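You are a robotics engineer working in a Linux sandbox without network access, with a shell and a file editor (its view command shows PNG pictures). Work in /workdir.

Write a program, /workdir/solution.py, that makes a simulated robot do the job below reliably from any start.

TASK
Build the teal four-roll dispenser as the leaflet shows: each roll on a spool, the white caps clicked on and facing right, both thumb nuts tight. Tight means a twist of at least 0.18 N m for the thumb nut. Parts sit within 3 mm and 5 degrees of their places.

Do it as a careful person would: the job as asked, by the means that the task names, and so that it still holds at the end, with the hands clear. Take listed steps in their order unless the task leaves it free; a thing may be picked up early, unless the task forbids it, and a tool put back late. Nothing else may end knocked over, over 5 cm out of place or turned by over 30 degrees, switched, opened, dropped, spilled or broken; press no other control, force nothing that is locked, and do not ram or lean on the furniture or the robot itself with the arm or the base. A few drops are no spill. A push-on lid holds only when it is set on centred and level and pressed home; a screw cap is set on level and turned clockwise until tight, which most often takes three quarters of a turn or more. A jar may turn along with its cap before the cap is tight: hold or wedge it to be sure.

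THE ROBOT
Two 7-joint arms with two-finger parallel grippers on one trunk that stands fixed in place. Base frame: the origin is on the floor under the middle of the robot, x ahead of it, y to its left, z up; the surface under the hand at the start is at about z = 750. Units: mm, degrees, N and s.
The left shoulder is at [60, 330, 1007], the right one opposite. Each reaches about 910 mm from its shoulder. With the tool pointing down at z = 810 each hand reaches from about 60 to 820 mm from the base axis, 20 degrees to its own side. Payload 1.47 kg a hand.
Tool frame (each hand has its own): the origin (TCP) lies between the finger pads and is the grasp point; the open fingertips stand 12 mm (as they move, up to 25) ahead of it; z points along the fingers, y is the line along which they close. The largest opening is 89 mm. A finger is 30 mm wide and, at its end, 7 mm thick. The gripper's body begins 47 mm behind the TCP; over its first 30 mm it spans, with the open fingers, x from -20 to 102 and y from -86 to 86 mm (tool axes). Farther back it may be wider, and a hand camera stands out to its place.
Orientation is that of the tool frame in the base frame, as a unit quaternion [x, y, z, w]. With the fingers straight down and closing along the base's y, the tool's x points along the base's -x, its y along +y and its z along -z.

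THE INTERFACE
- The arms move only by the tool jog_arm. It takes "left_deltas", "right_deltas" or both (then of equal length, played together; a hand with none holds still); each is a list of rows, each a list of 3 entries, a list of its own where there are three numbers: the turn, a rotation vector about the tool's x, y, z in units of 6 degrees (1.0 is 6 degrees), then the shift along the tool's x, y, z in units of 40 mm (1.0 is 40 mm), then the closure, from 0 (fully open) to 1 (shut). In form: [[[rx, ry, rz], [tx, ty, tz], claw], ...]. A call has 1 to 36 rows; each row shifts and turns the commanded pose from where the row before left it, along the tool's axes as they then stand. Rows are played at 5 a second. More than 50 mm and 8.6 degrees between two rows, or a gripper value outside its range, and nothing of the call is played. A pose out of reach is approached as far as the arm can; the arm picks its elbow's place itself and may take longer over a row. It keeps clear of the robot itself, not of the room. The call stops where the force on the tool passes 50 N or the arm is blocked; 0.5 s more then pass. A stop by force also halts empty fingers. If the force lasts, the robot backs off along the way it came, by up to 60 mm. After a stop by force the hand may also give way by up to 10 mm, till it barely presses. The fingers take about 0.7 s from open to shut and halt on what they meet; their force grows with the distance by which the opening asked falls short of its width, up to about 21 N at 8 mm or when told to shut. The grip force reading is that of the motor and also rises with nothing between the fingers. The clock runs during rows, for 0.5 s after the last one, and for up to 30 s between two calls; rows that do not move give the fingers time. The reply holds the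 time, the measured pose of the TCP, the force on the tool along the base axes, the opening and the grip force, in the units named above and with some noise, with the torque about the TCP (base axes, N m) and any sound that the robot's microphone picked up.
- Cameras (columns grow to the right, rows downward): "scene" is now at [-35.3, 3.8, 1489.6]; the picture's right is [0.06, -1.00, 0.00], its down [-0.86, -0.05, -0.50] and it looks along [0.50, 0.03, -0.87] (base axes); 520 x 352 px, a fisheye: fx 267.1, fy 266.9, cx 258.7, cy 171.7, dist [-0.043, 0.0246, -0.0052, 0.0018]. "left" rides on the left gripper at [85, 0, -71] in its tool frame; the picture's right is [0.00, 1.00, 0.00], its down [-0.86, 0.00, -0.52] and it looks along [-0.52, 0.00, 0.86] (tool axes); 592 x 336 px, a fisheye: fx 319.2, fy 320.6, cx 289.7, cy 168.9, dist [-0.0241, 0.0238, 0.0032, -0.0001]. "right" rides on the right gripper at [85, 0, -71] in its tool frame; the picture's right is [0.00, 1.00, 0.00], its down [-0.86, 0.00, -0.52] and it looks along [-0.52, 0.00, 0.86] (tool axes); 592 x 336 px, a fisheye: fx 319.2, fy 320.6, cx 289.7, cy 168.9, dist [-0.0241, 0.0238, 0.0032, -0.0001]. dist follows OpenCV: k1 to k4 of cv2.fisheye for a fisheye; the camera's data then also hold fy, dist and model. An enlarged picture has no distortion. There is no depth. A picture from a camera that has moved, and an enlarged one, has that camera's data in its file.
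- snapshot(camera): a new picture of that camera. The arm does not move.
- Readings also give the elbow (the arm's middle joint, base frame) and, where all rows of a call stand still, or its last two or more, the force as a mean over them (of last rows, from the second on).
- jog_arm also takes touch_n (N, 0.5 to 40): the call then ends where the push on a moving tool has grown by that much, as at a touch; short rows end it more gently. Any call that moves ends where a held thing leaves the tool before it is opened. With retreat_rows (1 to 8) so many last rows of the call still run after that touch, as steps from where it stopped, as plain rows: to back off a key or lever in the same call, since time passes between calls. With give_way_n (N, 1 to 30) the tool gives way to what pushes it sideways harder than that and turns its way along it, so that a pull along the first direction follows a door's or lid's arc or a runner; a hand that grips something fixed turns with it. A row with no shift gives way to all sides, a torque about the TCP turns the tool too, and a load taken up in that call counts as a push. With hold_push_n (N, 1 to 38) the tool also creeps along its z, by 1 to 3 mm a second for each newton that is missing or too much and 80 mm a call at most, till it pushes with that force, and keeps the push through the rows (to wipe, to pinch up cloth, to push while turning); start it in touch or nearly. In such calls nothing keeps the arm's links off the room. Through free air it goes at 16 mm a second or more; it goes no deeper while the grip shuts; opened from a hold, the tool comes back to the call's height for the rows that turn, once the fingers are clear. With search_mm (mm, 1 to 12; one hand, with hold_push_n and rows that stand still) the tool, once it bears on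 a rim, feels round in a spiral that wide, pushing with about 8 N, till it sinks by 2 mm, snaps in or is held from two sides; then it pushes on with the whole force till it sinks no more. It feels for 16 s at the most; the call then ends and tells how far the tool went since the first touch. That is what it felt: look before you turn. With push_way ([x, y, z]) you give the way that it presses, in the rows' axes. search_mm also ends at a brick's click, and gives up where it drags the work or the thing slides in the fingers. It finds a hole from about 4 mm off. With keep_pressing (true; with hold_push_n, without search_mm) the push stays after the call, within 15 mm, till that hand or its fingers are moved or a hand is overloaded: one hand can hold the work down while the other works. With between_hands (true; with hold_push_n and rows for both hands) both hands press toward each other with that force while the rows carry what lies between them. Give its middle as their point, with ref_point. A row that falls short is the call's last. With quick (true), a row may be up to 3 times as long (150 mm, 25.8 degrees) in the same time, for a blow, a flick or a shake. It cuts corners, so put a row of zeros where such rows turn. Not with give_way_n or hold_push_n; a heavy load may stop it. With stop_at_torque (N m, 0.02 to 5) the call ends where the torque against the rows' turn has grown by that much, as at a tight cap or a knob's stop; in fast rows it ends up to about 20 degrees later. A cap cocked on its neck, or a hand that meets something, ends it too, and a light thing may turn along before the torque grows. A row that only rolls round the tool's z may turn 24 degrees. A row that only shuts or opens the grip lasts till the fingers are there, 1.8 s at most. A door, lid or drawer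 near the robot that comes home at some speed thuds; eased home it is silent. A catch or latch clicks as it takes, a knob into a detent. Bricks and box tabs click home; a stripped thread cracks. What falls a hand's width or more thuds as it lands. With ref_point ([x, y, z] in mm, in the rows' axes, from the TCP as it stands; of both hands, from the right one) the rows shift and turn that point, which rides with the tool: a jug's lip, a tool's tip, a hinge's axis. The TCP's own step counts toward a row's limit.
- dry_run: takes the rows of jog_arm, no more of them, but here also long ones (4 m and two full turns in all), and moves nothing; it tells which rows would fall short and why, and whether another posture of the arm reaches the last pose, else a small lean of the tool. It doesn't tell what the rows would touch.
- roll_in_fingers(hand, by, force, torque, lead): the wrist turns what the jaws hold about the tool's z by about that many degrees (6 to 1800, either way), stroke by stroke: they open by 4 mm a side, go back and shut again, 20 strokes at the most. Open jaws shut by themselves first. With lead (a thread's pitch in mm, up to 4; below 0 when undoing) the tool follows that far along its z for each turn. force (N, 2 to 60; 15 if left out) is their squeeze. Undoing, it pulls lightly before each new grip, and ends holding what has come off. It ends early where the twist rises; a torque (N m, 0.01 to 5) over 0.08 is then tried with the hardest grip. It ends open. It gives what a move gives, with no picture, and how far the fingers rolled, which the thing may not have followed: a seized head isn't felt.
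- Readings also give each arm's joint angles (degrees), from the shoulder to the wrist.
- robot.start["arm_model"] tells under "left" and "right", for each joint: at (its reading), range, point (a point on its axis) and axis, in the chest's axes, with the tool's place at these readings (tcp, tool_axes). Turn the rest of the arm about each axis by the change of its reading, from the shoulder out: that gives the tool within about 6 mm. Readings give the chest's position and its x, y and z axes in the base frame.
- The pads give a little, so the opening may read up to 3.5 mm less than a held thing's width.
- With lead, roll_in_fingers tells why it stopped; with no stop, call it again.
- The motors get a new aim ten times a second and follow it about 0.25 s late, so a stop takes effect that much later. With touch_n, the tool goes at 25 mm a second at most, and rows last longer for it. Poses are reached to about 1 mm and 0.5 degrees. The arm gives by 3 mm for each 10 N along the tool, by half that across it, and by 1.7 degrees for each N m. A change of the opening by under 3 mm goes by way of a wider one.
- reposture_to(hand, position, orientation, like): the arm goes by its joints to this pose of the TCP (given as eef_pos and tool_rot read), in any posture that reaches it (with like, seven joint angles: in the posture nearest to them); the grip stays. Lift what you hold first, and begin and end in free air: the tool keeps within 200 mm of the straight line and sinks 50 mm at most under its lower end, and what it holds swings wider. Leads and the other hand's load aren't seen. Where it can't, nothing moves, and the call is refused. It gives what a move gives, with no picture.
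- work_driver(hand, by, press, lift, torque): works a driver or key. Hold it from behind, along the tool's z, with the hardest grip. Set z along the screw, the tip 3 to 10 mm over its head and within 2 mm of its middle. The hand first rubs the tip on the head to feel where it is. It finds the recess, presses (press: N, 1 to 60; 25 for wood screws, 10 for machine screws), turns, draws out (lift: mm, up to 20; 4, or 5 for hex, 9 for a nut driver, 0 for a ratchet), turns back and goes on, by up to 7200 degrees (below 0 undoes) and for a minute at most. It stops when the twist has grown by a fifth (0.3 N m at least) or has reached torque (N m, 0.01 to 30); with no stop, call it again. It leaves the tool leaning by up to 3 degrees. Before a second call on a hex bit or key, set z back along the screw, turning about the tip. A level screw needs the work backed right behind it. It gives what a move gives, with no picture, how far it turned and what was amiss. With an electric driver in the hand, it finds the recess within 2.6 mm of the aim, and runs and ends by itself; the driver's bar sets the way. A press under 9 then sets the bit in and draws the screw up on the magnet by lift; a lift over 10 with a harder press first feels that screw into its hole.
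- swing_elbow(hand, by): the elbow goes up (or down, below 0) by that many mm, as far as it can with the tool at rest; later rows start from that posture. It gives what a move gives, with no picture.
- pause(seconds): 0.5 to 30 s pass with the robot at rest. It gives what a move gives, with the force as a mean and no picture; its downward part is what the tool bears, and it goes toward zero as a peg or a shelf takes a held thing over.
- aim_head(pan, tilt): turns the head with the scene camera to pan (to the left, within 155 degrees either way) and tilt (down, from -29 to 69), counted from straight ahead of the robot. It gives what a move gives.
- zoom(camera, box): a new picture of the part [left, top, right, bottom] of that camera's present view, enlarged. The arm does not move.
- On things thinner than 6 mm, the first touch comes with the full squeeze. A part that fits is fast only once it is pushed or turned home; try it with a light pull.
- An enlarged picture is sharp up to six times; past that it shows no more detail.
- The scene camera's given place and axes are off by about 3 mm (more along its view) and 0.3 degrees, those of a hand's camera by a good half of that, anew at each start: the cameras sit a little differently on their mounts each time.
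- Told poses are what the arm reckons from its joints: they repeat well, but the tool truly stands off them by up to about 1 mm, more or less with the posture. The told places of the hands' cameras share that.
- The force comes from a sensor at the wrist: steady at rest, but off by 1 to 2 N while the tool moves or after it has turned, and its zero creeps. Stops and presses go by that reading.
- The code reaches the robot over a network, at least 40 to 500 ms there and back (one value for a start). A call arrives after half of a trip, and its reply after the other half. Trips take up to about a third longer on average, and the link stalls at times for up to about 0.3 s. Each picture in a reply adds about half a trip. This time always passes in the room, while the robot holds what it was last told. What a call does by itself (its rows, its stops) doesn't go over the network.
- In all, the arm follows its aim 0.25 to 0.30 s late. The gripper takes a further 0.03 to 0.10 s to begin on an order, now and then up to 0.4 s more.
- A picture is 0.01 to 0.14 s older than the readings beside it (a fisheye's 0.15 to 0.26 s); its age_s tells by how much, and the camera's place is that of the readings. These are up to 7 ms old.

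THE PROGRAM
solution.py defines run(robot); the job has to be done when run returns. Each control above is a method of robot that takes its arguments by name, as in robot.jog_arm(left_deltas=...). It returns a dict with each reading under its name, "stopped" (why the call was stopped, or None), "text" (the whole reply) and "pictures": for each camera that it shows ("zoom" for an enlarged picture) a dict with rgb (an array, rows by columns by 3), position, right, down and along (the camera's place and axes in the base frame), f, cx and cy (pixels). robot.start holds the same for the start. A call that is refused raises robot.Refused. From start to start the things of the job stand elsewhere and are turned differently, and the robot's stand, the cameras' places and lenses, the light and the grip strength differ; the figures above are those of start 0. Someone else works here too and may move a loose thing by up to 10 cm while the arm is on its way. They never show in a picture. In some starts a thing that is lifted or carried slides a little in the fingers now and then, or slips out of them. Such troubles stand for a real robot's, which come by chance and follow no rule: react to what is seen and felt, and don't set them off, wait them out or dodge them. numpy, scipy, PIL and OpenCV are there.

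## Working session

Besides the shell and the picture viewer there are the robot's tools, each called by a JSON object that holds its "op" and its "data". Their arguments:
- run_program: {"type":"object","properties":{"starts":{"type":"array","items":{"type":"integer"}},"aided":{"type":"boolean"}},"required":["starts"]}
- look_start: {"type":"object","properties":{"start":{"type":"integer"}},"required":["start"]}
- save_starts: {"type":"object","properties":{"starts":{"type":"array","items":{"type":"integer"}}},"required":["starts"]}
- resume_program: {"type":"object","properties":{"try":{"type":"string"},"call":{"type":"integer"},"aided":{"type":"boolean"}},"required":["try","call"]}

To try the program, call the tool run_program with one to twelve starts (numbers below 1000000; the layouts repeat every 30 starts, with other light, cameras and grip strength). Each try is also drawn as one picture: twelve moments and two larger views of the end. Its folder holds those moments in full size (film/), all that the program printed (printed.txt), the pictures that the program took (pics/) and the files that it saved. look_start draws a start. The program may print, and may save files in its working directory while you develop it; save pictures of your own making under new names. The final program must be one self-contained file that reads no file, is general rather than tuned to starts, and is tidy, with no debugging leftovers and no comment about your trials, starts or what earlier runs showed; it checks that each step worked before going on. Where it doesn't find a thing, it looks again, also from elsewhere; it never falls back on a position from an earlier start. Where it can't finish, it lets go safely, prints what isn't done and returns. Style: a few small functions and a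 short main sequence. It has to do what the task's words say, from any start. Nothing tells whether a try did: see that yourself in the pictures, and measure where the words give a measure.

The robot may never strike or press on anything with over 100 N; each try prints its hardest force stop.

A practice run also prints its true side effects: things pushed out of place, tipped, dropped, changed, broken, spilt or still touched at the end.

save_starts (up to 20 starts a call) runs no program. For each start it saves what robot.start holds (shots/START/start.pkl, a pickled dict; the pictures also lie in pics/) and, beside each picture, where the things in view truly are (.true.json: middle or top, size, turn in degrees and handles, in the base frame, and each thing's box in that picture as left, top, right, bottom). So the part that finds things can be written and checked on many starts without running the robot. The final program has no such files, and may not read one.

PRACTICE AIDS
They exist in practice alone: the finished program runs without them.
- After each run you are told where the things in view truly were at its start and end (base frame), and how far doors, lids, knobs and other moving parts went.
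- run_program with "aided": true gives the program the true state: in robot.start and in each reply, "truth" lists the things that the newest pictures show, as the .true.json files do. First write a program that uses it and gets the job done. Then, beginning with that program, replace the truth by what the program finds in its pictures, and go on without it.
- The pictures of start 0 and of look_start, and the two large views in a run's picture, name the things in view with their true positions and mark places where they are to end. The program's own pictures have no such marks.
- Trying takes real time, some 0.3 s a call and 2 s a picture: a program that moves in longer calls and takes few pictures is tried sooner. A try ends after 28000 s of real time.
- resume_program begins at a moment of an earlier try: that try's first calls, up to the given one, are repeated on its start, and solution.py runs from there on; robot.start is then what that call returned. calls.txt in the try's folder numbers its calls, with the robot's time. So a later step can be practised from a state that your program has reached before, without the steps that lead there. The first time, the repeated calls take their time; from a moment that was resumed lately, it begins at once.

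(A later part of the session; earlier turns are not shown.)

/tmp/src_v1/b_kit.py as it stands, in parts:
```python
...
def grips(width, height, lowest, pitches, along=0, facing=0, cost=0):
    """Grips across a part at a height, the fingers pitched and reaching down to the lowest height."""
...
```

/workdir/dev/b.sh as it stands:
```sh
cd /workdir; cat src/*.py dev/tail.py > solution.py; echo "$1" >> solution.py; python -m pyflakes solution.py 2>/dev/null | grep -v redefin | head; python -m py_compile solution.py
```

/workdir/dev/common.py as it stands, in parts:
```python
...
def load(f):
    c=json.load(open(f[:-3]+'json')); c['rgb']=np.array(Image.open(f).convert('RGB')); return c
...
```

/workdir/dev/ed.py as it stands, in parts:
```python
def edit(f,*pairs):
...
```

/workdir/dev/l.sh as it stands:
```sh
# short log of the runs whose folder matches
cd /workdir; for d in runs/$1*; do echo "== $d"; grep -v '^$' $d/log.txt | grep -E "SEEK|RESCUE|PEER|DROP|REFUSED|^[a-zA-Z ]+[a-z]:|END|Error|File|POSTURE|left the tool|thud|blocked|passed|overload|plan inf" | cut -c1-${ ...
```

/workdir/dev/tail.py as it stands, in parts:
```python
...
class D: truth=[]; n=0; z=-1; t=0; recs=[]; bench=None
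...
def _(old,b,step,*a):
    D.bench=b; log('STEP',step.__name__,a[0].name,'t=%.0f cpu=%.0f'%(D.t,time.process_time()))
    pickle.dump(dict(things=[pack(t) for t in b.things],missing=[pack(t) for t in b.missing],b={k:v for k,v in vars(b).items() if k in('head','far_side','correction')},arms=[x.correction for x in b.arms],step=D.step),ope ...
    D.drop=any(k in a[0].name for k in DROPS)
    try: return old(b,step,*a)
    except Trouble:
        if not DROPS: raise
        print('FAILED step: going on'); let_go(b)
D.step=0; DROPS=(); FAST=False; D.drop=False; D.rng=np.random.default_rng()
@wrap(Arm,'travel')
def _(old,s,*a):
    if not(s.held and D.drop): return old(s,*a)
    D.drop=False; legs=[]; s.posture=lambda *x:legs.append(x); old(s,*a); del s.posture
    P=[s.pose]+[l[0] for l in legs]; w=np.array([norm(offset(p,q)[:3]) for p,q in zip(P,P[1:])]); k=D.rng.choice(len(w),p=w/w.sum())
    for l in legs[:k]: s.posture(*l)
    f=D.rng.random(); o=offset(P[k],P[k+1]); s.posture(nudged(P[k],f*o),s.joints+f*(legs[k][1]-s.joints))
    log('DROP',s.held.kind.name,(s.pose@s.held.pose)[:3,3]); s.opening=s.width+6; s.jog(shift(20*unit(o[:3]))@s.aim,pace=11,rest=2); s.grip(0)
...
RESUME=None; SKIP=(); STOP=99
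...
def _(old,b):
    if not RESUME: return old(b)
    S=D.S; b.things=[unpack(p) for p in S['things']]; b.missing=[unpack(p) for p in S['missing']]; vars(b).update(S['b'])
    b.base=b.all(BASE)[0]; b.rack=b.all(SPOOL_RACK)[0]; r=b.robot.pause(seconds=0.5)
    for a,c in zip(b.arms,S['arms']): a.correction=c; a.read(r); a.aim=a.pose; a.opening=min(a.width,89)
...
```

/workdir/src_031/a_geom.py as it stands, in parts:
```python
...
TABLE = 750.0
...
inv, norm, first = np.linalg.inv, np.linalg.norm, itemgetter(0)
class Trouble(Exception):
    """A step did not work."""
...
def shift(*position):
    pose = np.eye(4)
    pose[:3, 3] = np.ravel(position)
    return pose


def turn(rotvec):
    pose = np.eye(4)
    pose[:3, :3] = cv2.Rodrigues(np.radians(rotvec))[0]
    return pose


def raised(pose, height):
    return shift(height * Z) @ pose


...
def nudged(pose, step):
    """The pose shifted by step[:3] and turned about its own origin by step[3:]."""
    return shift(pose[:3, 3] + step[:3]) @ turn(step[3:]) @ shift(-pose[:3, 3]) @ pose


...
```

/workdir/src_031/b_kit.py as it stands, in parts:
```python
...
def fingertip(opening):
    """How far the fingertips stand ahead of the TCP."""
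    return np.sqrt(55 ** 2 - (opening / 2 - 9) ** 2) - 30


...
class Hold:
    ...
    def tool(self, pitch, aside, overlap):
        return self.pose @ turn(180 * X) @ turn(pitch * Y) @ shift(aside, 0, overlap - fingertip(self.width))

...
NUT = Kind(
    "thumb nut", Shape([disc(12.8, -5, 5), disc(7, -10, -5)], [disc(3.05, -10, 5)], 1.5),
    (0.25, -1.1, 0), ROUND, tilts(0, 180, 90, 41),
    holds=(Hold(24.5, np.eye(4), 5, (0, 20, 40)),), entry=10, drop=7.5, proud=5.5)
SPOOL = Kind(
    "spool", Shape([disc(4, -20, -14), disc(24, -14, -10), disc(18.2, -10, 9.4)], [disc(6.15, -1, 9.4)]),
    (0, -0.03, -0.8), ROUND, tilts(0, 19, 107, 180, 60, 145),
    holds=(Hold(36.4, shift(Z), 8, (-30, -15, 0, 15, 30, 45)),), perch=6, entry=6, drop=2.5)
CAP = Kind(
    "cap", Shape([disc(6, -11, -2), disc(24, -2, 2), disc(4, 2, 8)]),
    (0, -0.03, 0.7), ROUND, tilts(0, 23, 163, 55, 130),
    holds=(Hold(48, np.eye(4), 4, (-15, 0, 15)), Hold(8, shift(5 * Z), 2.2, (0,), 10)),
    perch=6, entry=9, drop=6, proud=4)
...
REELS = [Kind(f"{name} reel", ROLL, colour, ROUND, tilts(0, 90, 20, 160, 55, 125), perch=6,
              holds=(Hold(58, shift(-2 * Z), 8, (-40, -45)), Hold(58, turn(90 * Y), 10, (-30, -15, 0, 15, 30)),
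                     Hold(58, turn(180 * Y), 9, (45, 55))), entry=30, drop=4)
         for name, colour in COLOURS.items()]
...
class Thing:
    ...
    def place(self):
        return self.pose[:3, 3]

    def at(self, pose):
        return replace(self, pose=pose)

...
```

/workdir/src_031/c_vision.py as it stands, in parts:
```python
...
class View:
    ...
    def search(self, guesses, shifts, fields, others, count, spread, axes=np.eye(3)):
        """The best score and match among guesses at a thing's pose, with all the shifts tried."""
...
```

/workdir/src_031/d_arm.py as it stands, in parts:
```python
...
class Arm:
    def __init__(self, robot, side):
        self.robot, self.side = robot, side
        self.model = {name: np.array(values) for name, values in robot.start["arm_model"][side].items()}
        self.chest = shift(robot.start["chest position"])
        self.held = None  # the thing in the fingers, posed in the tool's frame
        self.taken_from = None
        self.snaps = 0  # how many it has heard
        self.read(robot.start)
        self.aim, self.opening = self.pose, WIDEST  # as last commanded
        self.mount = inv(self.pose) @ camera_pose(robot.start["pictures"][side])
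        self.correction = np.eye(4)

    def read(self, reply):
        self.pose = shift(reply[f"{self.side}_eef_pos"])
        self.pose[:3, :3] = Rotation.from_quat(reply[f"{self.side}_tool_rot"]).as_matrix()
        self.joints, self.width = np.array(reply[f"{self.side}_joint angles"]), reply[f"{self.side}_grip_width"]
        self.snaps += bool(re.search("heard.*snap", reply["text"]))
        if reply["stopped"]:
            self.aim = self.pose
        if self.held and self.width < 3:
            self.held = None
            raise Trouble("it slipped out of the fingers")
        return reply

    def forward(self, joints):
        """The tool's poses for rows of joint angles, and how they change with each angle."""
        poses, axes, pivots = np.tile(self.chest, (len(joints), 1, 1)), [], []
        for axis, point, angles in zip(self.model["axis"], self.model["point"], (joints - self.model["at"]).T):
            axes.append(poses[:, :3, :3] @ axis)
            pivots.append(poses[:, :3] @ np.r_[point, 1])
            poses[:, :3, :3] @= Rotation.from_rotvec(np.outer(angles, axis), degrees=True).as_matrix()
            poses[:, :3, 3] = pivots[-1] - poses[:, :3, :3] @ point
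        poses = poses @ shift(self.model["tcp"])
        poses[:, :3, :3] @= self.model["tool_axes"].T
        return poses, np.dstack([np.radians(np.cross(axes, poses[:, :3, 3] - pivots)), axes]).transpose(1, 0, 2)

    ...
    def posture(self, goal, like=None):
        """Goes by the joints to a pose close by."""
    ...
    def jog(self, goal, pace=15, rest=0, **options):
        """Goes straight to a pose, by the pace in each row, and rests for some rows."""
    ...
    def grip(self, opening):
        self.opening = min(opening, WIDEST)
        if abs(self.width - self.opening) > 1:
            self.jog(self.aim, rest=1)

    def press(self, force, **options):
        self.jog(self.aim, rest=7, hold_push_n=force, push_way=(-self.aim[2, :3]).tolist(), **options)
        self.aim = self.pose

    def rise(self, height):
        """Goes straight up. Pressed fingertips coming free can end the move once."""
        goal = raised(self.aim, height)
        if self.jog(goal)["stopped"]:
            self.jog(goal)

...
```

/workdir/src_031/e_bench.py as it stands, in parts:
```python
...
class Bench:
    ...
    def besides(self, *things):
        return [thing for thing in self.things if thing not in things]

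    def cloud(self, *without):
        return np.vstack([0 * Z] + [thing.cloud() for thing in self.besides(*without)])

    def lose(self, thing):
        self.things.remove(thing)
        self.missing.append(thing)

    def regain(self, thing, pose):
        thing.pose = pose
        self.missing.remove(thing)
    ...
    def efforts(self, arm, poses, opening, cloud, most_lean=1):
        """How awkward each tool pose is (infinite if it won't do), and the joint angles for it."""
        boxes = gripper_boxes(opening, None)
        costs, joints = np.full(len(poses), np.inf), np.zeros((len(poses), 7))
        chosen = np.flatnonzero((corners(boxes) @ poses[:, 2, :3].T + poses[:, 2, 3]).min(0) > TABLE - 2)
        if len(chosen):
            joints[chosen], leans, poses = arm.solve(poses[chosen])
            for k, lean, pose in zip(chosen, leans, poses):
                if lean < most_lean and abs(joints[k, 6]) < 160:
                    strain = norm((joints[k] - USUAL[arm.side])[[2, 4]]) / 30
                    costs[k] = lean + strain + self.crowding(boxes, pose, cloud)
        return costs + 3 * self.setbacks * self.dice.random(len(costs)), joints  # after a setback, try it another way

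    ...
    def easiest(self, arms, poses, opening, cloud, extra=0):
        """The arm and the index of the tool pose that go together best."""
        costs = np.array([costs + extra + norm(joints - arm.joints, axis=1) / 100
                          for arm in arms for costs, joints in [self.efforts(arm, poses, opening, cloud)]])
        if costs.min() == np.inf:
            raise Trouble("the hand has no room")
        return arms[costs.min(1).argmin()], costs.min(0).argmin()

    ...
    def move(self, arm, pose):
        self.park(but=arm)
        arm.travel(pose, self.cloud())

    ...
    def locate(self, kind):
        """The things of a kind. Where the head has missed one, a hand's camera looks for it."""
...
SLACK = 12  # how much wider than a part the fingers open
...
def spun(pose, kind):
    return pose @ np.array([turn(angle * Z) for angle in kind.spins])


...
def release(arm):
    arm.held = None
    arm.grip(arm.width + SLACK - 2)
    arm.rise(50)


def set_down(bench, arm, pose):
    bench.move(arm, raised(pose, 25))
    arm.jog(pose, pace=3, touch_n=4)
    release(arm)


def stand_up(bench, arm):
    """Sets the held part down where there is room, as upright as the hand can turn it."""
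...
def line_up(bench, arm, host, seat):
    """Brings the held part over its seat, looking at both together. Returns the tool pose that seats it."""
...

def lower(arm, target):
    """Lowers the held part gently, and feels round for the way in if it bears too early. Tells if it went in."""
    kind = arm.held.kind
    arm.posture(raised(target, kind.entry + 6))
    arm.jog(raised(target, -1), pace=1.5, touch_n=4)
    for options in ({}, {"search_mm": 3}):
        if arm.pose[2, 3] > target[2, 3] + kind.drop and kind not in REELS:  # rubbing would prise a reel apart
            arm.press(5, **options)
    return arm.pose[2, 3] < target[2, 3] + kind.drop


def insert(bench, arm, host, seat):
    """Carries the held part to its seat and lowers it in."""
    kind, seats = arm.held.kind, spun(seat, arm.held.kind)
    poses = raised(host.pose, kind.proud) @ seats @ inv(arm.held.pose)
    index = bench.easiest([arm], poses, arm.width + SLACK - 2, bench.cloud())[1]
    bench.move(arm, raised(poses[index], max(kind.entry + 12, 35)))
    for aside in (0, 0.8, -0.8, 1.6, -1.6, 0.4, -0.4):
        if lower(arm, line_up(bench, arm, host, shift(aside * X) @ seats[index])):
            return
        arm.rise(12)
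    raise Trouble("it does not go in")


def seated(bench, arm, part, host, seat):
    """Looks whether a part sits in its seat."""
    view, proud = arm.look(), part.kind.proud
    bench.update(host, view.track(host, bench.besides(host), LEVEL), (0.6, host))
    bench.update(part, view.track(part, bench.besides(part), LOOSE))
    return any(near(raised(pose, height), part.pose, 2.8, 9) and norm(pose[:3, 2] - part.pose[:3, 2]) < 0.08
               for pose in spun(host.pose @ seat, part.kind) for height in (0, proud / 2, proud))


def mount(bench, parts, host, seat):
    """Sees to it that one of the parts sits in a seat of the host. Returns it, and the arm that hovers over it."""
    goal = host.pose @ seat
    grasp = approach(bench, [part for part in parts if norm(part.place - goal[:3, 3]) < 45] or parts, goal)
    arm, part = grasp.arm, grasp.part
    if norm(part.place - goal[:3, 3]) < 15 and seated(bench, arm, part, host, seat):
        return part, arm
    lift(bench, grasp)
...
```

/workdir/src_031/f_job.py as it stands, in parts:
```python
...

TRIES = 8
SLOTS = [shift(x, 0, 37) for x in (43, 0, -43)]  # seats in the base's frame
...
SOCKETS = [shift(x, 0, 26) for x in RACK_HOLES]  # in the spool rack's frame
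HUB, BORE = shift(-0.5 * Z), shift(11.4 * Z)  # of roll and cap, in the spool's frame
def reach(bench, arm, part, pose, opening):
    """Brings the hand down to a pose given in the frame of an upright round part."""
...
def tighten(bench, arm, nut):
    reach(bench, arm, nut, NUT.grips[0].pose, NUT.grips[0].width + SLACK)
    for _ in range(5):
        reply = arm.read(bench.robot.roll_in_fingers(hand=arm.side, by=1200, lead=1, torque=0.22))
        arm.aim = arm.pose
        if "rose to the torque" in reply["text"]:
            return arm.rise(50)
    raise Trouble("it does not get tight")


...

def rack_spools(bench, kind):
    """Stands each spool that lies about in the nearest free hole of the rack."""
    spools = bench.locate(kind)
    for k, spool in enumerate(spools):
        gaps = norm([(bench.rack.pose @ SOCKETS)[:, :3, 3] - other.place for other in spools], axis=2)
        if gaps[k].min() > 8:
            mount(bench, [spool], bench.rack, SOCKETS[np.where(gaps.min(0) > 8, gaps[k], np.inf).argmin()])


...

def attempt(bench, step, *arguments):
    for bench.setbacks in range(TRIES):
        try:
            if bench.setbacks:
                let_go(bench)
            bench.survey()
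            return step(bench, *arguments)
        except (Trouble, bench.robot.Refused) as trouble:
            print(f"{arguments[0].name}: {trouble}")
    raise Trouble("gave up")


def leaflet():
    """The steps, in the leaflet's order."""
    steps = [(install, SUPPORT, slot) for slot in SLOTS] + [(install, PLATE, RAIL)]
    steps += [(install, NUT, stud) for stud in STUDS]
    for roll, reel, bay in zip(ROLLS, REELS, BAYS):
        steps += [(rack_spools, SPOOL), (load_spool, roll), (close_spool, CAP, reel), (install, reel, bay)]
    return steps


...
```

```bash
cd /workdir && cat > /tmp/e.py <<'EOF'
import sys; sys.path.insert(0,'dev')
from ed import edit
edit('src/d_arm.py',
"""        self.taken_from = None
        self.snaps = 0  # how many it has heard
""","""        self.taken_from = None  # where it can be put back
        self.clicks = self.width = 0
""",
("        self.joints, self.width = np.array(reply","    def forward"),
'''        before, self.width = self.width, reply[f"{self.side}_grip_width"]
        self.joints = np.array(reply[f"{self.side}_joint angles"])
        self.clicks += bool(re.search("heard.*snap", reply["text"]))
        if reply["stopped"]:
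            self.aim = self.pose
        if self.held and self.width < 2:
            self.held = None
            raise Trouble("it slipped out of the fingers")
        if self.held and abs(self.width - before) > 5:
            self.held.pose, self.taken_from = nudged(self.held.pose, np.r_[10 * Z, 90 * X]), None
            raise Trouble("it tipped over in the fingers")
        return reply

''')
edit('src/e_bench.py',
"""        self.things.remove(thing)
        self.missing.append(thing)
""","""        self.things.remove(thing)
        self.missing.append(thing)
        if thing.kind is SPOOL and thing.fittings:  # its roll may have come off
            self.missing.insert(0, thing.fittings.pop().at(thing.pose))
""",
"costs + 3 * self.setbacks * self.dice.random(len(costs)), joints  # after a setback, try it another way",
"costs + min(3 * self.setbacks, 10) * self.dice.random(len(costs)), joints  # vary what has failed",
("def lower(arm, target):","def seated("),
'''def lower(arm, target):
    """Lowers the held part gently, and feels round for the way in if it bears too early."""
    kind = arm.held.kind
    arm.posture(raised(target, kind.entry + 9))
    arm.jog(raised(target, -1), pace=1.5, touch_n=4)
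    for options in ({}, {"search_mm": 3}):
        if arm.pose[2, 3] > target[2, 3] + kind.drop:
            arm.press(5, **options)


def dip(arm, target, way):
    """Dips one flange of the held reel into its bay and eases the loose support that way, till the other fits too."""
    reel = target @ arm.held.pose
    poses = [nudged(reel, np.r_[ahead * way + height * Z, tilt * np.cross(Z, way)]) @ inv(arm.held.pose)
             for ahead, height, tilt in ((3, 47, 12), (3, 33.6, 12), (6.5, 33.6, 12), (2, 30, 0), (0, 24, 0), (0, -1, 0))]
    arm.posture(poses[0])
    for pose in poses[1:]:
        arm.jog(pose, pace=1.5, touch_n=4)
        if arm.pose[2, 3] > pose[2, 3] + 1.5:
            break


def insert(bench, arm, host, seat):
    """Carries the held part to its seat and lowers it in."""
    kind, seats = arm.held.kind, spun(seat, arm.held.kind)
    poses = raised(host.pose, kind.proud) @ seats @ inv(arm.held.pose)
    index = bench.easiest([arm], poses, arm.width + SLACK - 2, bench.cloud())[1]
    bench.move(arm, raised(poses[index], max(kind.entry + 12, 35)))
    for aside in (0, 1, -1, 2, -2):
        target = line_up(bench, arm, host, shift(aside * X) @ seats[index])
        if kind in REELS:
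            dip(arm, target, -np.sign(seat[0, 3]) * host.pose[:3, 0])
        else:
            lower(arm, target)
        if arm.pose[2, 3] < target[2, 3] + kind.drop:
            return
        arm.rise(12)
    raise Trouble("it does not go in")


''')
edit('src/f_job.py',
"TRIES = 8","TRIES = 12",
"""    reach(bench, arm, nut, NUT.grips[0].pose, NUT.grips[0].width + SLACK)
""","""    hold, = NUT.holds
    reach(bench, arm, nut, hold.tool(0, 0, hold.depth), hold.width + SLACK)
""",
("def rack_spools(","def attempt("),
'''def rack_spools(bench):
    """Stands each spool that lies about in the nearest free hole of the rack."""
    spools = bench.locate(SPOOL)
    for k, spool in enumerate(spools):
        gaps = norm([(bench.rack.pose @ SOCKETS)[:, :3, 3] - other.place for other in spools], axis=2)
        if gaps[k].min() > 8:
            mount(bench, [spool], bench.rack, SOCKETS[np.where(gaps.min(0) > 8, gaps[k], np.inf).argmin()])
    return spools


def load_spool(bench, spools, kind):
    """Puts a roll on the farthest spool."""
    roll, = bench.locate(kind)
    spool = max(spools, key=lambda spool: (norm(roll.place - spool.place) < 30, spool.place[0]))
    mount(bench, [roll], spool, HUB)
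    bench.things.remove(roll)
    spool.fittings.append(roll.at(HUB))


def close_spool(bench, spool):
    """Clicks a cap onto the loaded spool."""
    cap, arm = mount(bench, bench.locate(CAP), spool, BORE)
    reach(bench, arm, cap, shift((5 + fingertip(14)) * Z) @ turn(180 * X), 14)
    arm.press(20)
    arm.rise(50)
    arm.grip(60)
    if not seated(bench, arm, cap, spool, BORE):
        raise Trouble("it does not sit right")
    return cap


def build_reel(bench, reel, roll):
    spools = rack_spools(bench)
    if not any(spool.fittings for spool in spools):
        load_spool(bench, spools, roll)
    spool = max(spools, key=lambda spool: len(spool.fittings))
    cap = close_spool(bench, spool)
    pieces = [Thing(SPOOL, inv(HUB)), Thing(CAP, inv(HUB) @ BORE)]
    bench.things = bench.besides(spool, cap) + [Thing(reel, spool.pose @ HUB, pieces)]


def let_go(bench):
    """Puts down what a hand still holds, and lifts the hands off the work."""
    for arm in bench.arms:
        if arm.held and arm.taken_from is None:
            stand_up(bench, arm)
        elif arm.held:
            set_down(bench, arm, arm.taken_from @ inv(arm.held.pose))
        elif arm.pose[2, 3] < TABLE + 100:
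            release(arm)


''',
"[(rack_spools, SPOOL), (load_spool, roll), (close_spool, CAP, reel), (install, reel, bay)]","[(build_reel, reel, roll), (install, reel, bay)]")
edit('dev/tail.py',
"if k in('head','far_side','correction')}","if k in('head','far_side','correction')}",
"    D.drop=any(k in a[0].name for k in DROPS)\n","    D.drop=list(DROPS)\n",
"    if not(s.held and D.drop): return old(s,*a)\n    D.drop=False; legs","    k=[k for k in D.drop if s.held and k in s.held.kind.name]\n    if not k: return old(s,*a)\n    D.drop.remove(k[0])\n    if D.rng.random()>PDROP: return old(s,*a)\n    legs",
"D.drop=False; D.rng","D.drop=[]; PDROP=1; D.rng",
"    if not RESUME: return old(b)\n","    if not RESUME: old(b); np.save('backdrop.npy',b.backdrop); return\n    b.backdrop=np.load('/workdir/runs/'+RESUME[0]+'/backdrop.npy'); np.save('backdrop.npy',b.backdrop)\n")
EOF
python /tmp/e.py && sh dev/b.sh ""
```

```text
(no output)
```

{"op": "run_program", "data": {"starts": [28,4], "aided": true}}

```text
start 28: the program ran to its end; ended at 1340 s after 639 calls; force stops 0; side effects: none; picture: runs/032_start28/film.png
truly, at the start (base frame, mm): reel support middle [762.0, -122.0, 785.0], turned 180.0 degrees; reel support middle [720.0, -122.0, 785.0], turned 180.0 degrees; reel support middle [678.0, -122.0, 785.0], turned 180.0 degrees; tape spool middle [640.0, 133.0, 771.0], turned 180.0 degrees; orange tape roll middle [702.0, -24.0, 759.0], turned -170.0 degrees; tape spool middle [570.0, 133.0, 771.0], turned -180.0 degrees; green tape roll middle [300.0, 149.0, 759.0], turned 65.0 degrees; tape spool middle [497.0, 157.0, 767.0], turned -176.0 degrees; cream tape roll middle [783.0, 114.0, 759.0], turned -147.0 degrees; tape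 spool middle [430.0, 133.0, 771.0], turned -180.0 degrees; blue tape roll middle [788.0, -4.0, 759.0], turned -109.0 degrees; tear plate middle [460.0, 53.0, 762.0], turned -179.0 degrees; spool cap middle [323.0, 43.0, 765.0], turned -180.0 degrees; spool cap middle [323.0, -27.0, 765.0], turned 180.0 degrees; spool cap middle [323.0, -97.0, 765.0], turned 180.0 degrees; spool cap middle [290.0, -189.0, 760.0], turned 44.0 degrees
truly, at the end (base frame, mm): reel support middle [492.0, -108.0, 787.0], turned -180.0 degrees; reel support middle [578.0, -108.0, 787.0], turned -180.0 degrees; reel support middle [535.0, -108.0, 787.0], turned -180.0 degrees; tape spool middle [605.0, -107.0, 806.0], turned 90.0 degrees; orange tape roll middle [600.0, -107.0, 805.0], turned 90.0 degrees; tape spool middle [562.0, -107.0, 806.0], turned 90.0 degrees; green tape roll middle [557.0, -107.0, 805.0], turned 91.0 degrees; tape spool middle [519.0, -107.0, 806.0], turned 90.0 degrees; cream tape roll middle [514.0, -107.0, 805.0], turned 90.0 degrees; tape spool middle [476.0, -108.0, 806.0], turned 91.0 degrees; blue tape roll middle [471.0, -108.0, 805.0], turned 91.0 degrees; tear plate middle [534.0, -8.0, 807.0], turned -179.0 degrees; spool cap middle [461.0, -109.0, 806.0], turned 91.0 degrees; spool cap middle [504.0, -107.0, 806.0], turned 90.0 degrees; spool cap middle [547.0, -107.0, 806.0], turned 90.0 degrees; spool cap middle [590.0, -107.0, 806.0], turned 90.0 degrees

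start 4: the program ran to its end; ended at 1470 s after 638 calls; force stops 0; side effects: none; picture: runs/032_start4/film.png
truly, at the start (base frame, mm): reel support middle [762.0, -172.0, 785.0], turned 180.0 degrees; reel support middle [720.0, -172.0, 785.0], turned 180.0 degrees; reel support middle [678.0, -172.0, 785.0], turned 180.0 degrees; tape spool middle [640.0, 83.0, 771.0], turned 180.0 degrees; orange tape roll middle [710.0, 10.0, 759.0], turned -179.0 degrees; tape spool middle [570.0, 83.0, 771.0], turned 180.0 degrees; green tape roll middle [301.0, 93.0, 759.0], turned 121.0 degrees; tape spool middle [500.0, 83.0, 771.0], turned 180.0 degrees; cream tape roll middle [796.0, 33.0, 759.0], turned -60.0 degrees; tape spool middle [430.0, 83.0, 771.0], turned 180.0 degrees; blue tape roll middle [810.0, -68.0, 759.0], turned 75.0 degrees; tear plate middle [540.0, 18.0, 764.0], turned 179.0 degrees; spool cap middle [323.0, -7.0, 765.0], turned 180.0 degrees; spool cap middle [323.0, -77.0, 765.0], turned 180.0 degrees; spool cap middle [323.0, -147.0, 765.0], turned 180.0 degrees; spool cap middle [294.0, -245.0, 760.0], turned 61.0 degrees
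truly, at the end (base frame, mm): reel support middle [535.0, -158.0, 787.0], turned 180.0 degrees; reel support middle [578.0, -159.0, 787.0], turned 180.0 degrees; reel support middle [492.0, -158.0, 787.0], turned -180.0 degrees; tape spool middle [604.0, -159.0, 806.0], turned 90.0 degrees; orange tape roll middle [599.0, -159.0, 805.0], turned 90.0 degrees; tape spool middle [562.0, -159.0, 806.0], turned 90.0 degrees; green tape roll middle [557.0, -159.0, 805.0], turned 90.0 degrees; tape spool middle [518.0, -159.0, 806.0], turned 90.0 degrees; cream tape roll middle [513.0, -159.0, 805.0], turned 90.0 degrees; tape spool middle [475.0, -158.0, 806.0], turned -90.0 degrees; blue tape roll middle [470.0, -158.0, 805.0], turned -90.0 degrees; tear plate middle [535.0, -59.0, 807.0], turned 180.0 degrees; spool cap middle [460.0, -158.0, 806.0], turned -90.0 degrees; spool cap middle [502.0, -159.0, 806.0], turned 90.0 degrees; spool cap middle [547.0, -159.0, 806.0], turned -90.0 degrees; spool cap middle [588.0, -159.0, 806.0], turned -90.0 degrees
```

```bash
cd /workdir; sh dev/l.sh 032; for s in 28 4; do grep -E "roll by" runs/032_start$s/log.txt | tr -s ' ' | cut -c1-200; done; grep -A22 "STEP install .* reel" runs/032_start4/log.txt | grep -E "target|touch_n=4|STEP" | tr -s ' ' | cut -c1-120
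```

```text
== runs/032_start28
c16 z3 PEER [537.9 -74.  750. ] 340
c639 z85 END t=1340 cpu=170
== runs/032_start4
c18 z3 PEER [ 533.4 -116.8  750. ] 340
orange reel: the orange roll is not where it was expected
c240 z35 SEEK orange roll 0.77 [646.6   6.7 759.2] t0 ERR [-0.4  0.7  0.2] t0
c638 z85 END t=1470 cpu=175
c187 z26 roll by=1200 torque=0.22 [604.8 -8.6 838.7] F [ 0.3 0.2 -0.4] w 38.0 fingers rolled: 1000.0 strokes: 7
c188 z26 roll by=1200 torque=0.22 [603.7 -7.9 835.5] F [ 0.5 0.1 -0.2] w 36.8 fingers rolled: 900.0 strokes: 6
c189 z26 roll by=1200 torque=0.22 [604.4 -7.2 835. ] F [ 0.7 -0.6 0. ] w 36.0 fingers rolled: 297.0 strokes: 4 stopped: the twist at the wrist rose to the torque asked for
c222 z31 roll by=1200 torque=0.22 [464.2 -8.7 838.9] F [ 0.2 0.3 -0.9] w 38.0 fingers rolled: 940.0 strokes: 6
c223 z31 roll by=1200 torque=0.22 [464.6 -8.1 836.3] F [-0.1 -0.1 -0.2] w 36.0 fingers rolled: 930.0 strokes: 6
c224 z31 roll by=1200 torque=0.22 [464.2 -8.7 835.3] F [ 0.3 -0.4 -0.2] w 37.2 fingers rolled: 298.0 strokes: 4 stopped: the twist at the wrist rose to the torque asked for
c181 z26 roll by=1200 torque=0.22 [604.9 -59.5 840.9] F [ 0.9 -3.6 1. ] w 36.3 fingers rolled: 950.0 strokes: 6
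c182 z26 roll by=1200 torque=0.22 [604.9 -58.9 838.4] F [ 1.2 -3.9 1.1] w 37.2 fingers rolled: 910.0 strokes: 6
c183 z26 roll by=1200 torque=0.22 [605.1 -59. 838.7] F [-0.6 1.5 0.1] w 36.3 fingers rolled: 324.0 strokes: 4 stopped: the twist at the wrist rose to the torque asked for
c216 z31 roll by=1200 torque=0.22 [464.8 -59.3 840.3] F [ 1.3 -3.2 0.9] w 36.3 fingers rolled: 950.0 strokes: 6
c217 z31 roll by=1200 torque=0.22 [465.3 -58.7 837.6] F [ 1.2 -3. 1.2] w 37.2 fingers rolled: 900.0 strokes: 6
c218 z31 roll by=1200 torque=0.22 [464.5 -58.7 837.4] F [-0.5 1.8 0.1] w 36.3 fingers rolled: 324.0 strokes: 4 stopped: the twist at the wrist rose to the torque asked for
c305 z43 STEP install orange reel t=868 cpu=111
c327 z46 target [ 581.7 -159.2 812.3]
c329 z46 jog_ touch_n=4 [ 577.8 -159.4 842.3] F [ 0.1 0.1 -0.6] w 56.7
c330 z46 jog_ touch_n=4 [ 574.3 -158.8 842.2] F [ 0. -0.2 -0.6] w 56.7
c331 z46 jog_ touch_n=4 [ 579.4 -159.8 842.4] F [-0.4 -0.2 -1. ] w 56.7
c332 z46 jog_ touch_n=4 [ 581.6 -159.2 836.4] F [ 0. -0.1 -0.3] w 56.7
c333 z46 jog_ touch_n=4 [ 580.3 -159.5 811.2] F [ 0.3 0.1 -0.2] w 56.7
c337 z47 STEP build_reel green reel t=925 cpu=117
c404 z55 STEP install green reel t=1041 cpu=129
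c426 z58 target [ 538.1 -158.9 813.6]
c428 z58 jog_ touch_n=4 [ 533.7 -159. 843.8] F [ 0.1 -0.1 -0.5] w 57.1
c429 z58 jog_ touch_n=4 [ 530.3 -158.6 843.9] F [ 0.1 0. -0.7] w 57.1
c430 z58 jog_ touch_n=4 [ 535.9 -159. 844.3] F [ 0. 0.1 -0.6] w 57.1
c431 z58 jog_ touch_n=4 [ 537.5 -159.1 838.1] F [ 0.1 0.1 -0.7] w 57.1
c432 z58 jog_ touch_n=4 [ 539.2 -158.9 812.7] F [ 0.1 0. -0.4] w 57.1
c436 z59 STEP build_reel cream reel t=1098 cpu=136
c495 z67 STEP install cream reel t=1204 cpu=146
c517 z70 target [ 495.4 -158.8 812.8]
c519 z70 jog_ touch_n=4 [ 500.2 -158.8 850.1] F [ 0. 0.1 -0.3] w 57.5
c520 z70 jog_ touch_n=4 [ 503.8 -159.6 850.1] F [-0.1 0. -0.7] w 57.5
c521 z70 jog_ touch_n=4 [ 498.4 -158.5 843.3] F [ 0. 0.5 -0.1] w 57.5
c522 z70 jog_ touch_n=4 [ 495.6 -159. 837.5] F [ 0.2 0. -0.7] w 57.5
c523 z70 jog_ touch_n=4 [ 495.3 -158.9 812.3] F [ 0.3 0. -0.2] w 57.5
c527 z71 STEP build_reel blue reel t=1262 cpu=153
c594 z80 STEP install blue reel t=1388 cpu=164
c616 z83 target [ 451.2 -158.5 811.4]
c618 z83 jog_ touch_n=4 [ 456.5 -158.8 850.6] F [ 1.2 -0.1 2.9] w 58.0
c622 z84 target [ 452.2 -158.7 811.8]
c624 z84 jog_ touch_n=4 [ 457.1 -158.8 848.4] F [ 0.1 0. -0.7] w 58.0
c625 z84 jog_ touch_n=4 [ 460.5 -158.6 848.8] F [ 0.2 0. -0.6] w 58.0
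c626 z84 jog_ touch_n=4 [ 454.8 -158.6 841.8] F [ 0.3 0.3 -0.6] w 58.0
c627 z84 jog_ touch_n=4 [ 453.8 -158.5 836.3] F [ 2.9 0. -0.1] w 58.0
c628 z84 jog_ touch_n=4 [ 453.7 -158.8 810.1] F [2.6 0.8 0.2] w 58.0
```

View /workdir/runs/032_start28/film.png

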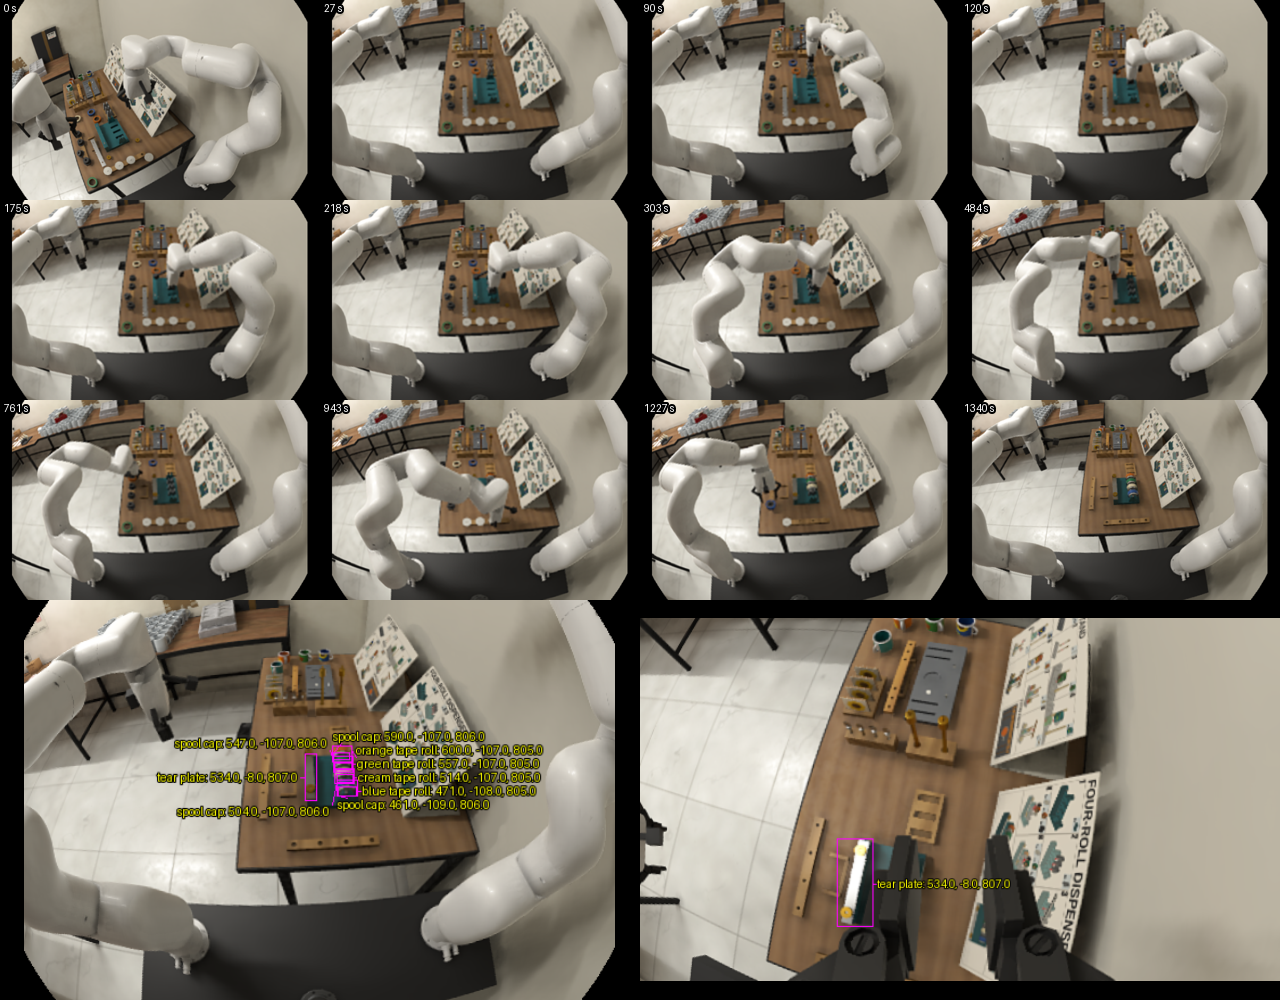

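```bash
cd /workdir && sh dev/b.sh "FAST=True; DROPS=('support','plate','nut'); STOP=6"
```

```text
(no output)
```

{"op": "run_program", "data": {"starts": [8,26], "aided": true}}

```text
start 8: the program ran to its end; ended at 1233 s after 775 calls; force stops 0; side effects: none; picture: runs/033_start8/film.png
truly, at the start (base frame, mm): reel support middle [762.0, -122.0, 785.0], turned 180.0 degrees; reel support middle [720.0, -122.0, 785.0], turned 180.0 degrees; reel support middle [678.0, -122.0, 785.0], turned 180.0 degrees; tape spool middle [640.0, 106.0, 767.0], turned -76.0 degrees; orange tape roll middle [682.0, 24.0, 759.0], turned 176.0 degrees; tape spool middle [570.0, 133.0, 771.0], turned -180.0 degrees; green tape roll middle [350.0, 150.0, 759.0], turned -44.0 degrees; tape spool middle [500.0, 133.0, 771.0], turned -180.0 degrees; cream tape roll middle [776.0, 114.0, 759.0], turned -158.0 degrees; tape spool middle [393.0, 60.0, 765.0], turned 159.0 degrees; blue tape roll middle [769.0, -14.0, 759.0], turned 175.0 degrees; tear plate middle [535.0, 61.0, 764.0], turned 180.0 degrees; spool cap middle [323.0, 43.0, 765.0], turned -180.0 degrees; spool cap middle [323.0, -27.0, 765.0], turned 180.0 degrees; spool cap middle [323.0, -97.0, 765.0], turned 180.0 degrees; spool cap middle [323.0, -167.0, 765.0], turned -180.0 degrees
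truly, at the end (base frame, mm): reel support middle [579.0, -106.0, 787.0], turned -179.0 degrees; reel support middle [665.0, -93.0, 780.0], turned -172.0 degrees; reel support middle [691.0, -122.0, 785.0], turned 180.0 degrees; tape spool middle [640.0, 106.0, 767.0], turned -76.0 degrees; orange tape roll middle [682.0, 24.0, 759.0], turned 176.0 degrees; tape spool middle [570.0, 133.0, 771.0], turned -180.0 degrees; green tape roll middle [350.0, 150.0, 759.0], turned -44.0 degrees; tape spool middle [500.0, 133.0, 771.0], turned -180.0 degrees; cream tape roll middle [776.0, 114.0, 759.0], turned -158.0 degrees; tape spool middle [393.0, 60.0, 765.0], turned 159.0 degrees; blue tape roll middle [769.0, -14.0, 759.0], turned 175.0 degrees; tear plate middle [534.0, -6.0, 807.0], turned -179.0 degrees; spool cap middle [323.0, 43.0, 765.0], turned -180.0 degrees; spool cap middle [323.0, -27.0, 765.0], turned 180.0 degrees; spool cap middle [323.0, -97.0, 765.0], turned 180.0 degrees; spool cap middle [323.0, -167.0, 765.0], turned -180.0 degrees

start 26: the program ran to its end; ended at 1125 s after 681 calls; force stops 0; side effects: none; picture: runs/033_start26/film.png
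truly, at the start (base frame, mm): reel support middle [762.0, -222.0, 785.0], turned 180.0 degrees; reel support middle [720.0, -222.0, 785.0], turned 180.0 degrees; reel support middle [678.0, -222.0, 785.0], turned 180.0 degrees; tape spool middle [652.0, 79.0, 765.0], turned 87.0 degrees; orange tape roll middle [700.0, -47.0, 759.0], turned -34.0 degrees; tape spool middle [570.0, 33.0, 771.0], turned 180.0 degrees; green tape roll middle [330.0, 44.0, 759.0], turned -171.0 degrees; tape spool middle [500.0, 33.0, 771.0], turned 180.0 degrees; cream tape roll middle [742.0, 51.0, 759.0], turned -19.0 degrees; tape spool middle [430.0, 33.0, 771.0], turned 180.0 degrees; blue tape roll middle [795.0, -115.0, 759.0], turned -8.0 degrees; tear plate middle [536.0, -36.0, 764.0], turned -175.0 degrees; spool cap middle [323.0, -57.0, 765.0], turned 180.0 degrees; spool cap middle [323.0, -127.0, 765.0], turned 180.0 degrees; spool cap middle [323.0, -197.0, 765.0], turned 180.0 degrees; spool cap middle [323.0, -267.0, 765.0], turned 180.0 degrees
truly, at the end (base frame, mm): reel support middle [492.0, -209.0, 787.0], turned -180.0 degrees; reel support middle [578.0, -210.0, 787.0], turned -180.0 degrees; reel support middle [535.0, -209.0, 787.0], turned -180.0 degrees; tape spool middle [652.0, 79.0, 765.0], turned 87.0 degrees; orange tape roll middle [700.0, -46.0, 759.0], turned -34.0 degrees; tape spool middle [570.0, 33.0, 771.0], turned 180.0 degrees; green tape roll middle [330.0, 44.0, 759.0], turned -171.0 degrees; tape spool middle [500.0, 33.0, 771.0], turned 180.0 degrees; cream tape roll middle [742.0, 51.0, 759.0], turned -19.0 degrees; tape spool middle [430.0, 33.0, 771.0], turned 180.0 degrees; blue tape roll middle [795.0, -115.0, 759.0],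 turned -8.0 degrees; tear plate middle [536.0, -110.0, 807.0], turned 180.0 degrees; spool cap middle [323.0, -57.0, 765.0], turned 180.0 degrees; spool cap middle [323.0, -127.0, 765.0], turned 180.0 degrees; spool cap middle [323.0, -197.0, 765.0], turned 180.0 degrees; spool cap middle [323.0, -267.0, 765.0], turned 180.0 degrees
```

```bash
cd /workdir; sh dev/l.sh 033 170 | tr -s ' '
```

```text
== runs/033_start26
c16 z3 PEER [ 540.3 -173.4 750. ] 340
c43 z8 DROP support [ 720.7 -221.6 828.5]
support: it tipped over in the fingers
c56 z9 SEEK support 0.15 [ 579.1 -208.8 786.9] t0 MISSING
c56 z9 PEER [ 579.1 -208.8 750. ] 320
c63 z10 SEEK support 0.66 [ 720.3 -221.5 785.5] t0 ERR [ 0.3 -0.5 0.5] t0
c109 z16 DROP support [ 617.1 -214.5 870.3]
support: it tipped over in the fingers
c123 z17 SEEK support 0.55 [ 718.4 -295.2 756.8] t90 ERR [ 1.4 -0.2 -0.2] t90
c158 z22 plan 41.3 right support [ 714.6 -300.9 777. ] z [ 0. -0. -1.] cam [-0.5 -0.9 0. ] w 46 RESCUE
c158 z22 PEER [ 718.4 -295.2 756.8] 230
c166 z23 plan 41.1 right support [ 712.5 -301.5 777. ] z [ 0. -0. -1.] cam [-0.5 -0.9 0. ] w 46 RESCUE
c170 z24 plan 40.8 right support [ 712.5 -301.1 777.2] z [ 0. -0. -1.] cam [-0.5 -0.8 0. ] w 46 RESCUE
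c175 z24 DROP support [ 716.3 -295.5 809.3]
support: it tipped over in the fingers
c191 z25 SEEK support 0.60 [ 739.1 -290.1 756.5] t93 ERR [ 9.1 -2.1 -6.5] t94
c191 z25 plan inf
c191 z25 PEER [ 739.1 -290.1 756.5] 230
c199 z26 plan 46.5 right support [ 736.9 -286.4 780.3] z [ 0.1 0.3 -1. ] cam [-0.7 -0.6 -0.3] w 46 RESCUE
c204 z27 plan 45.4 right support [ 740.5 -285.3 783.3] z [-0.2 0.2 -1. ] cam [-0.7 -0.7 -0. ] w 46 RESCUE
support: it had to be stood up first
c223 z28 SEEK support 0.53 [ 727.6 -104.7 756.9] t83 ERR [11.6 -1.7 -9.1] t70
c223 z28 plan 53.6 right support [ 725.2 -118. 775.5] z [ 0. 0.1 -1. ] cam [0.2 1. 0.1] w 46 RESCUE
c223 z28 PEER [ 727.6 -104.7 756.9] 230
c231 z29 plan 18.4 left support [717.9 -97.4 789.6] z [-0. -0.6 -0.8] cam [ 0. -0.8 0.6] w 46 RESCUE
c244 z30 plan 24.1 left support [716.6 -92.9 780.8] z [-0. -0.8 -0.5] cam [ 0. -0.5 0.8] w 46 RESCUE
support: it had to be stood up first
c264 z31 SEEK support 0.65 [394.9 -48.2 756.8] t90 ERR [ 0.9 -0.2 -0.2] t90
c264 z31 plan 23.0 left support [394.5 -47.8 778.8] z [ 0.5 -0. -0.9] cam [-0.9 -0. -0.5] w 46 RESCUE
c264 z31 PEER [394.9 -48.2 756.8] 230
c271 z32 plan 28.3 left support [393.9 -48.2 778.8] z [ 0.5 -0. -0.9] cam [-0.9 -0. -0.5] w 46 RESCUE
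c283 z33 plan 27.1 left support [392.9 -48. 778.8] z [ 0.5 -0. -0.9] cam [-0.9 -0. -0.5] w 46 RESCUE
support: it had to be stood up first
c303 z34 SEEK support 0.59 [386.1 -62.5 784.8] t1 ERR [-0.9 0.5 3.8] t0
c346 z39 DROP tear plate [534.9 -36.6 793.5]
tear plate: it tipped over in the fingers
c359 z40 SEEK tear plate 0.69 [536.2 -36.3 763.8] t1 ERR [ 1.2 0.7 -0.2] t0
c400 z45 DROP thumb nut [ 463.8 -124.5 843.8]
thumb nut: it tipped over in the fingers
c413 z46 SEEK thumb nut 0.75 [ 466.6 -161.1 775.9] t1 
c463 z53 DROP thumb nut [ 465.6 -160.6 829.8]
thumb nut: it tipped over in the fingers
c476 z54 SEEK thumb nut 0.66 [ 466.3 -160.9 776. ] t0 
thumb nut: it does not sit right
thumb nut: it does not sit right
thumb nut: it does not sit right
thumb nut: the thumb nut is not where it was expected
thumb nut: it does not sit right
thumb nut: the thumb nut is not where it was expected
c652 z87 SEEK thumb nut 0.78 [ 464.4 -139.2 776. ] t1 
c681 z91 END t=1125 cpu=258
== runs/033_start8
c17 z3 PEER [537.8 -70.5 750. ] 340
c45 z8 DROP support [ 701.5 -120.7 869.7]
c46 z8 jog_ [ 682. -119.1 892.3] F [ 0. -0.2 0.2] w 19.9 heard: thud
support: it tipped over in the fingers
c59 z9 SEEK support 0.15 [ 578.7 -109.4 786.9] t0 MISSING
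c59 z9 PEER [ 578.7 -109.4 750. ] 320
c66 z10 SEEK support 0.66 [ 700.6 -119.5 789.6] t0 ERR [ 2.6 1.5 -3.4] t0
c101 z14 plan 17.9 left support [ 664.4 -122.8 800.2] z [ 0.3 -0. -1. ] cam [ 1. -0. 0.3] w 46 RESCUE
c101 z14 PEER [ 678.3 -122.8 785. ] 230
c109 z15 plan 18.1 right support [ 709.4 -119.4 807.8] z [ 0. 0. -1.] cam [1. 0. 0.] w 46 RESCUE
c113 z16 plan 18.6 right support [ 696.3 -121.2 801.9] z [ 0. 0. -1.] cam [ 1. -0. 0.] w 46 RESCUE
c119 z16 DROP support [ 627.1 -113.6 866.4]
support: it tipped over in the fingers
c132 z17 SEEK support 0.29 [682.4 -94.7 765.5] t87 ERR [ 17.4 -1.7 -15.5] t54 support 0.29 [ 677.8 -120.6 799. ] t7 ERR [-12.2 0.4 14. ] t29
support: the support is not where it was expected
support: the support is not where it was expected
support: the support is not where it was expected
support: the support is not where it was expected
c185 z25 SEEK support 0.32 [ 687.5 -120.4 798.6] t2 ERR [-2.5 0.6 13.6] t29
support: the support is not where it was expected
support: the support is not where it was expected
support: the support is not where it was expected
support: the support is not where it was expected
support: the support is not where it was expected
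support: the support is not where it was expected
support: the support is not where it was expected
FAILED step: going on
support: the support is not where it was expected
support: the support is not where it was expected
support: the support is not where it was expected
support: the support is not where it was expected
support: the support is not where it was expected
support: the support is not where it was expected
support: the support is not where it was expected
support: the support is not where it was expected
support: the support is not where it was expected
support: the support is not where it was expected
support: the support is not where it was expected
support: the support is not where it was expected
FAILED step: going on
c443 z64 DROP tear plate [534. 61.5 802.1]
tear plate: it tipped over in the fingers
c456 z65 SEEK tear plate 0.79 [535.3 61. 764.3] t1 ERR [ 1.3 -1. 0.3] t0
c498 z70 DROP thumb nut [574.7 -37.6 852.5]
thumb nut: it tipped over in the fingers
c511 z71 SEEK thumb nut 0.74 [576.8 -37.8 778.2] t1 
thumb nut: the fingers met something on their way down
thumb nut: the fingers met something on their way down
thumb nut: the fingers met something on their way down
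thumb nut: the fingers met something on their way down
thumb nut: the fingers met something on their way down
c635 z87 plan 13.7 left thumb nut [571.3 -46. 802.2] z [ 0.1 0.1 -1. ] cam [0.1 1. 0.1] w 24.5 RESCUE
c641 z87 DROP thumb nut [573.4 -36.5 857.9]
thumb nut: it tipped over in the fingers
c655 z88 SEEK thumb nut 9.00 [572.2 -38.7 781.3] t8 
thumb nut: the fingers met something on their way down
thumb nut: the fingers met something on their way down
c694 z93 plan 15.3 left thumb nut [572.5 -47.1 802.8] z [ 0. 0. -1.] cam [ 0.1 -1. -0. ] w 24.5 RESCUE
thumb nut: the fingers met something on their way down
c719 z97 plan 13.1 left thumb nut [573.3 -49. 802.2] z [-0. 0.2 -1. ] cam [ 0.1 -1. -0.2] w 24.5 RESCUE
c725 z99 plan 11.4 left thumb nut [569.6 -49.4 802. ] z [ 0. 0.2 -1. ] cam [0.2 1. 0.2] w 24.5 RESCUE
thumb nut: it had to be stood up first
c743 z100 SEEK thumb nut 0.83 [ 412.5 -129.3 759.8] t1 
c775 z104 END t=1233 cpu=304
```

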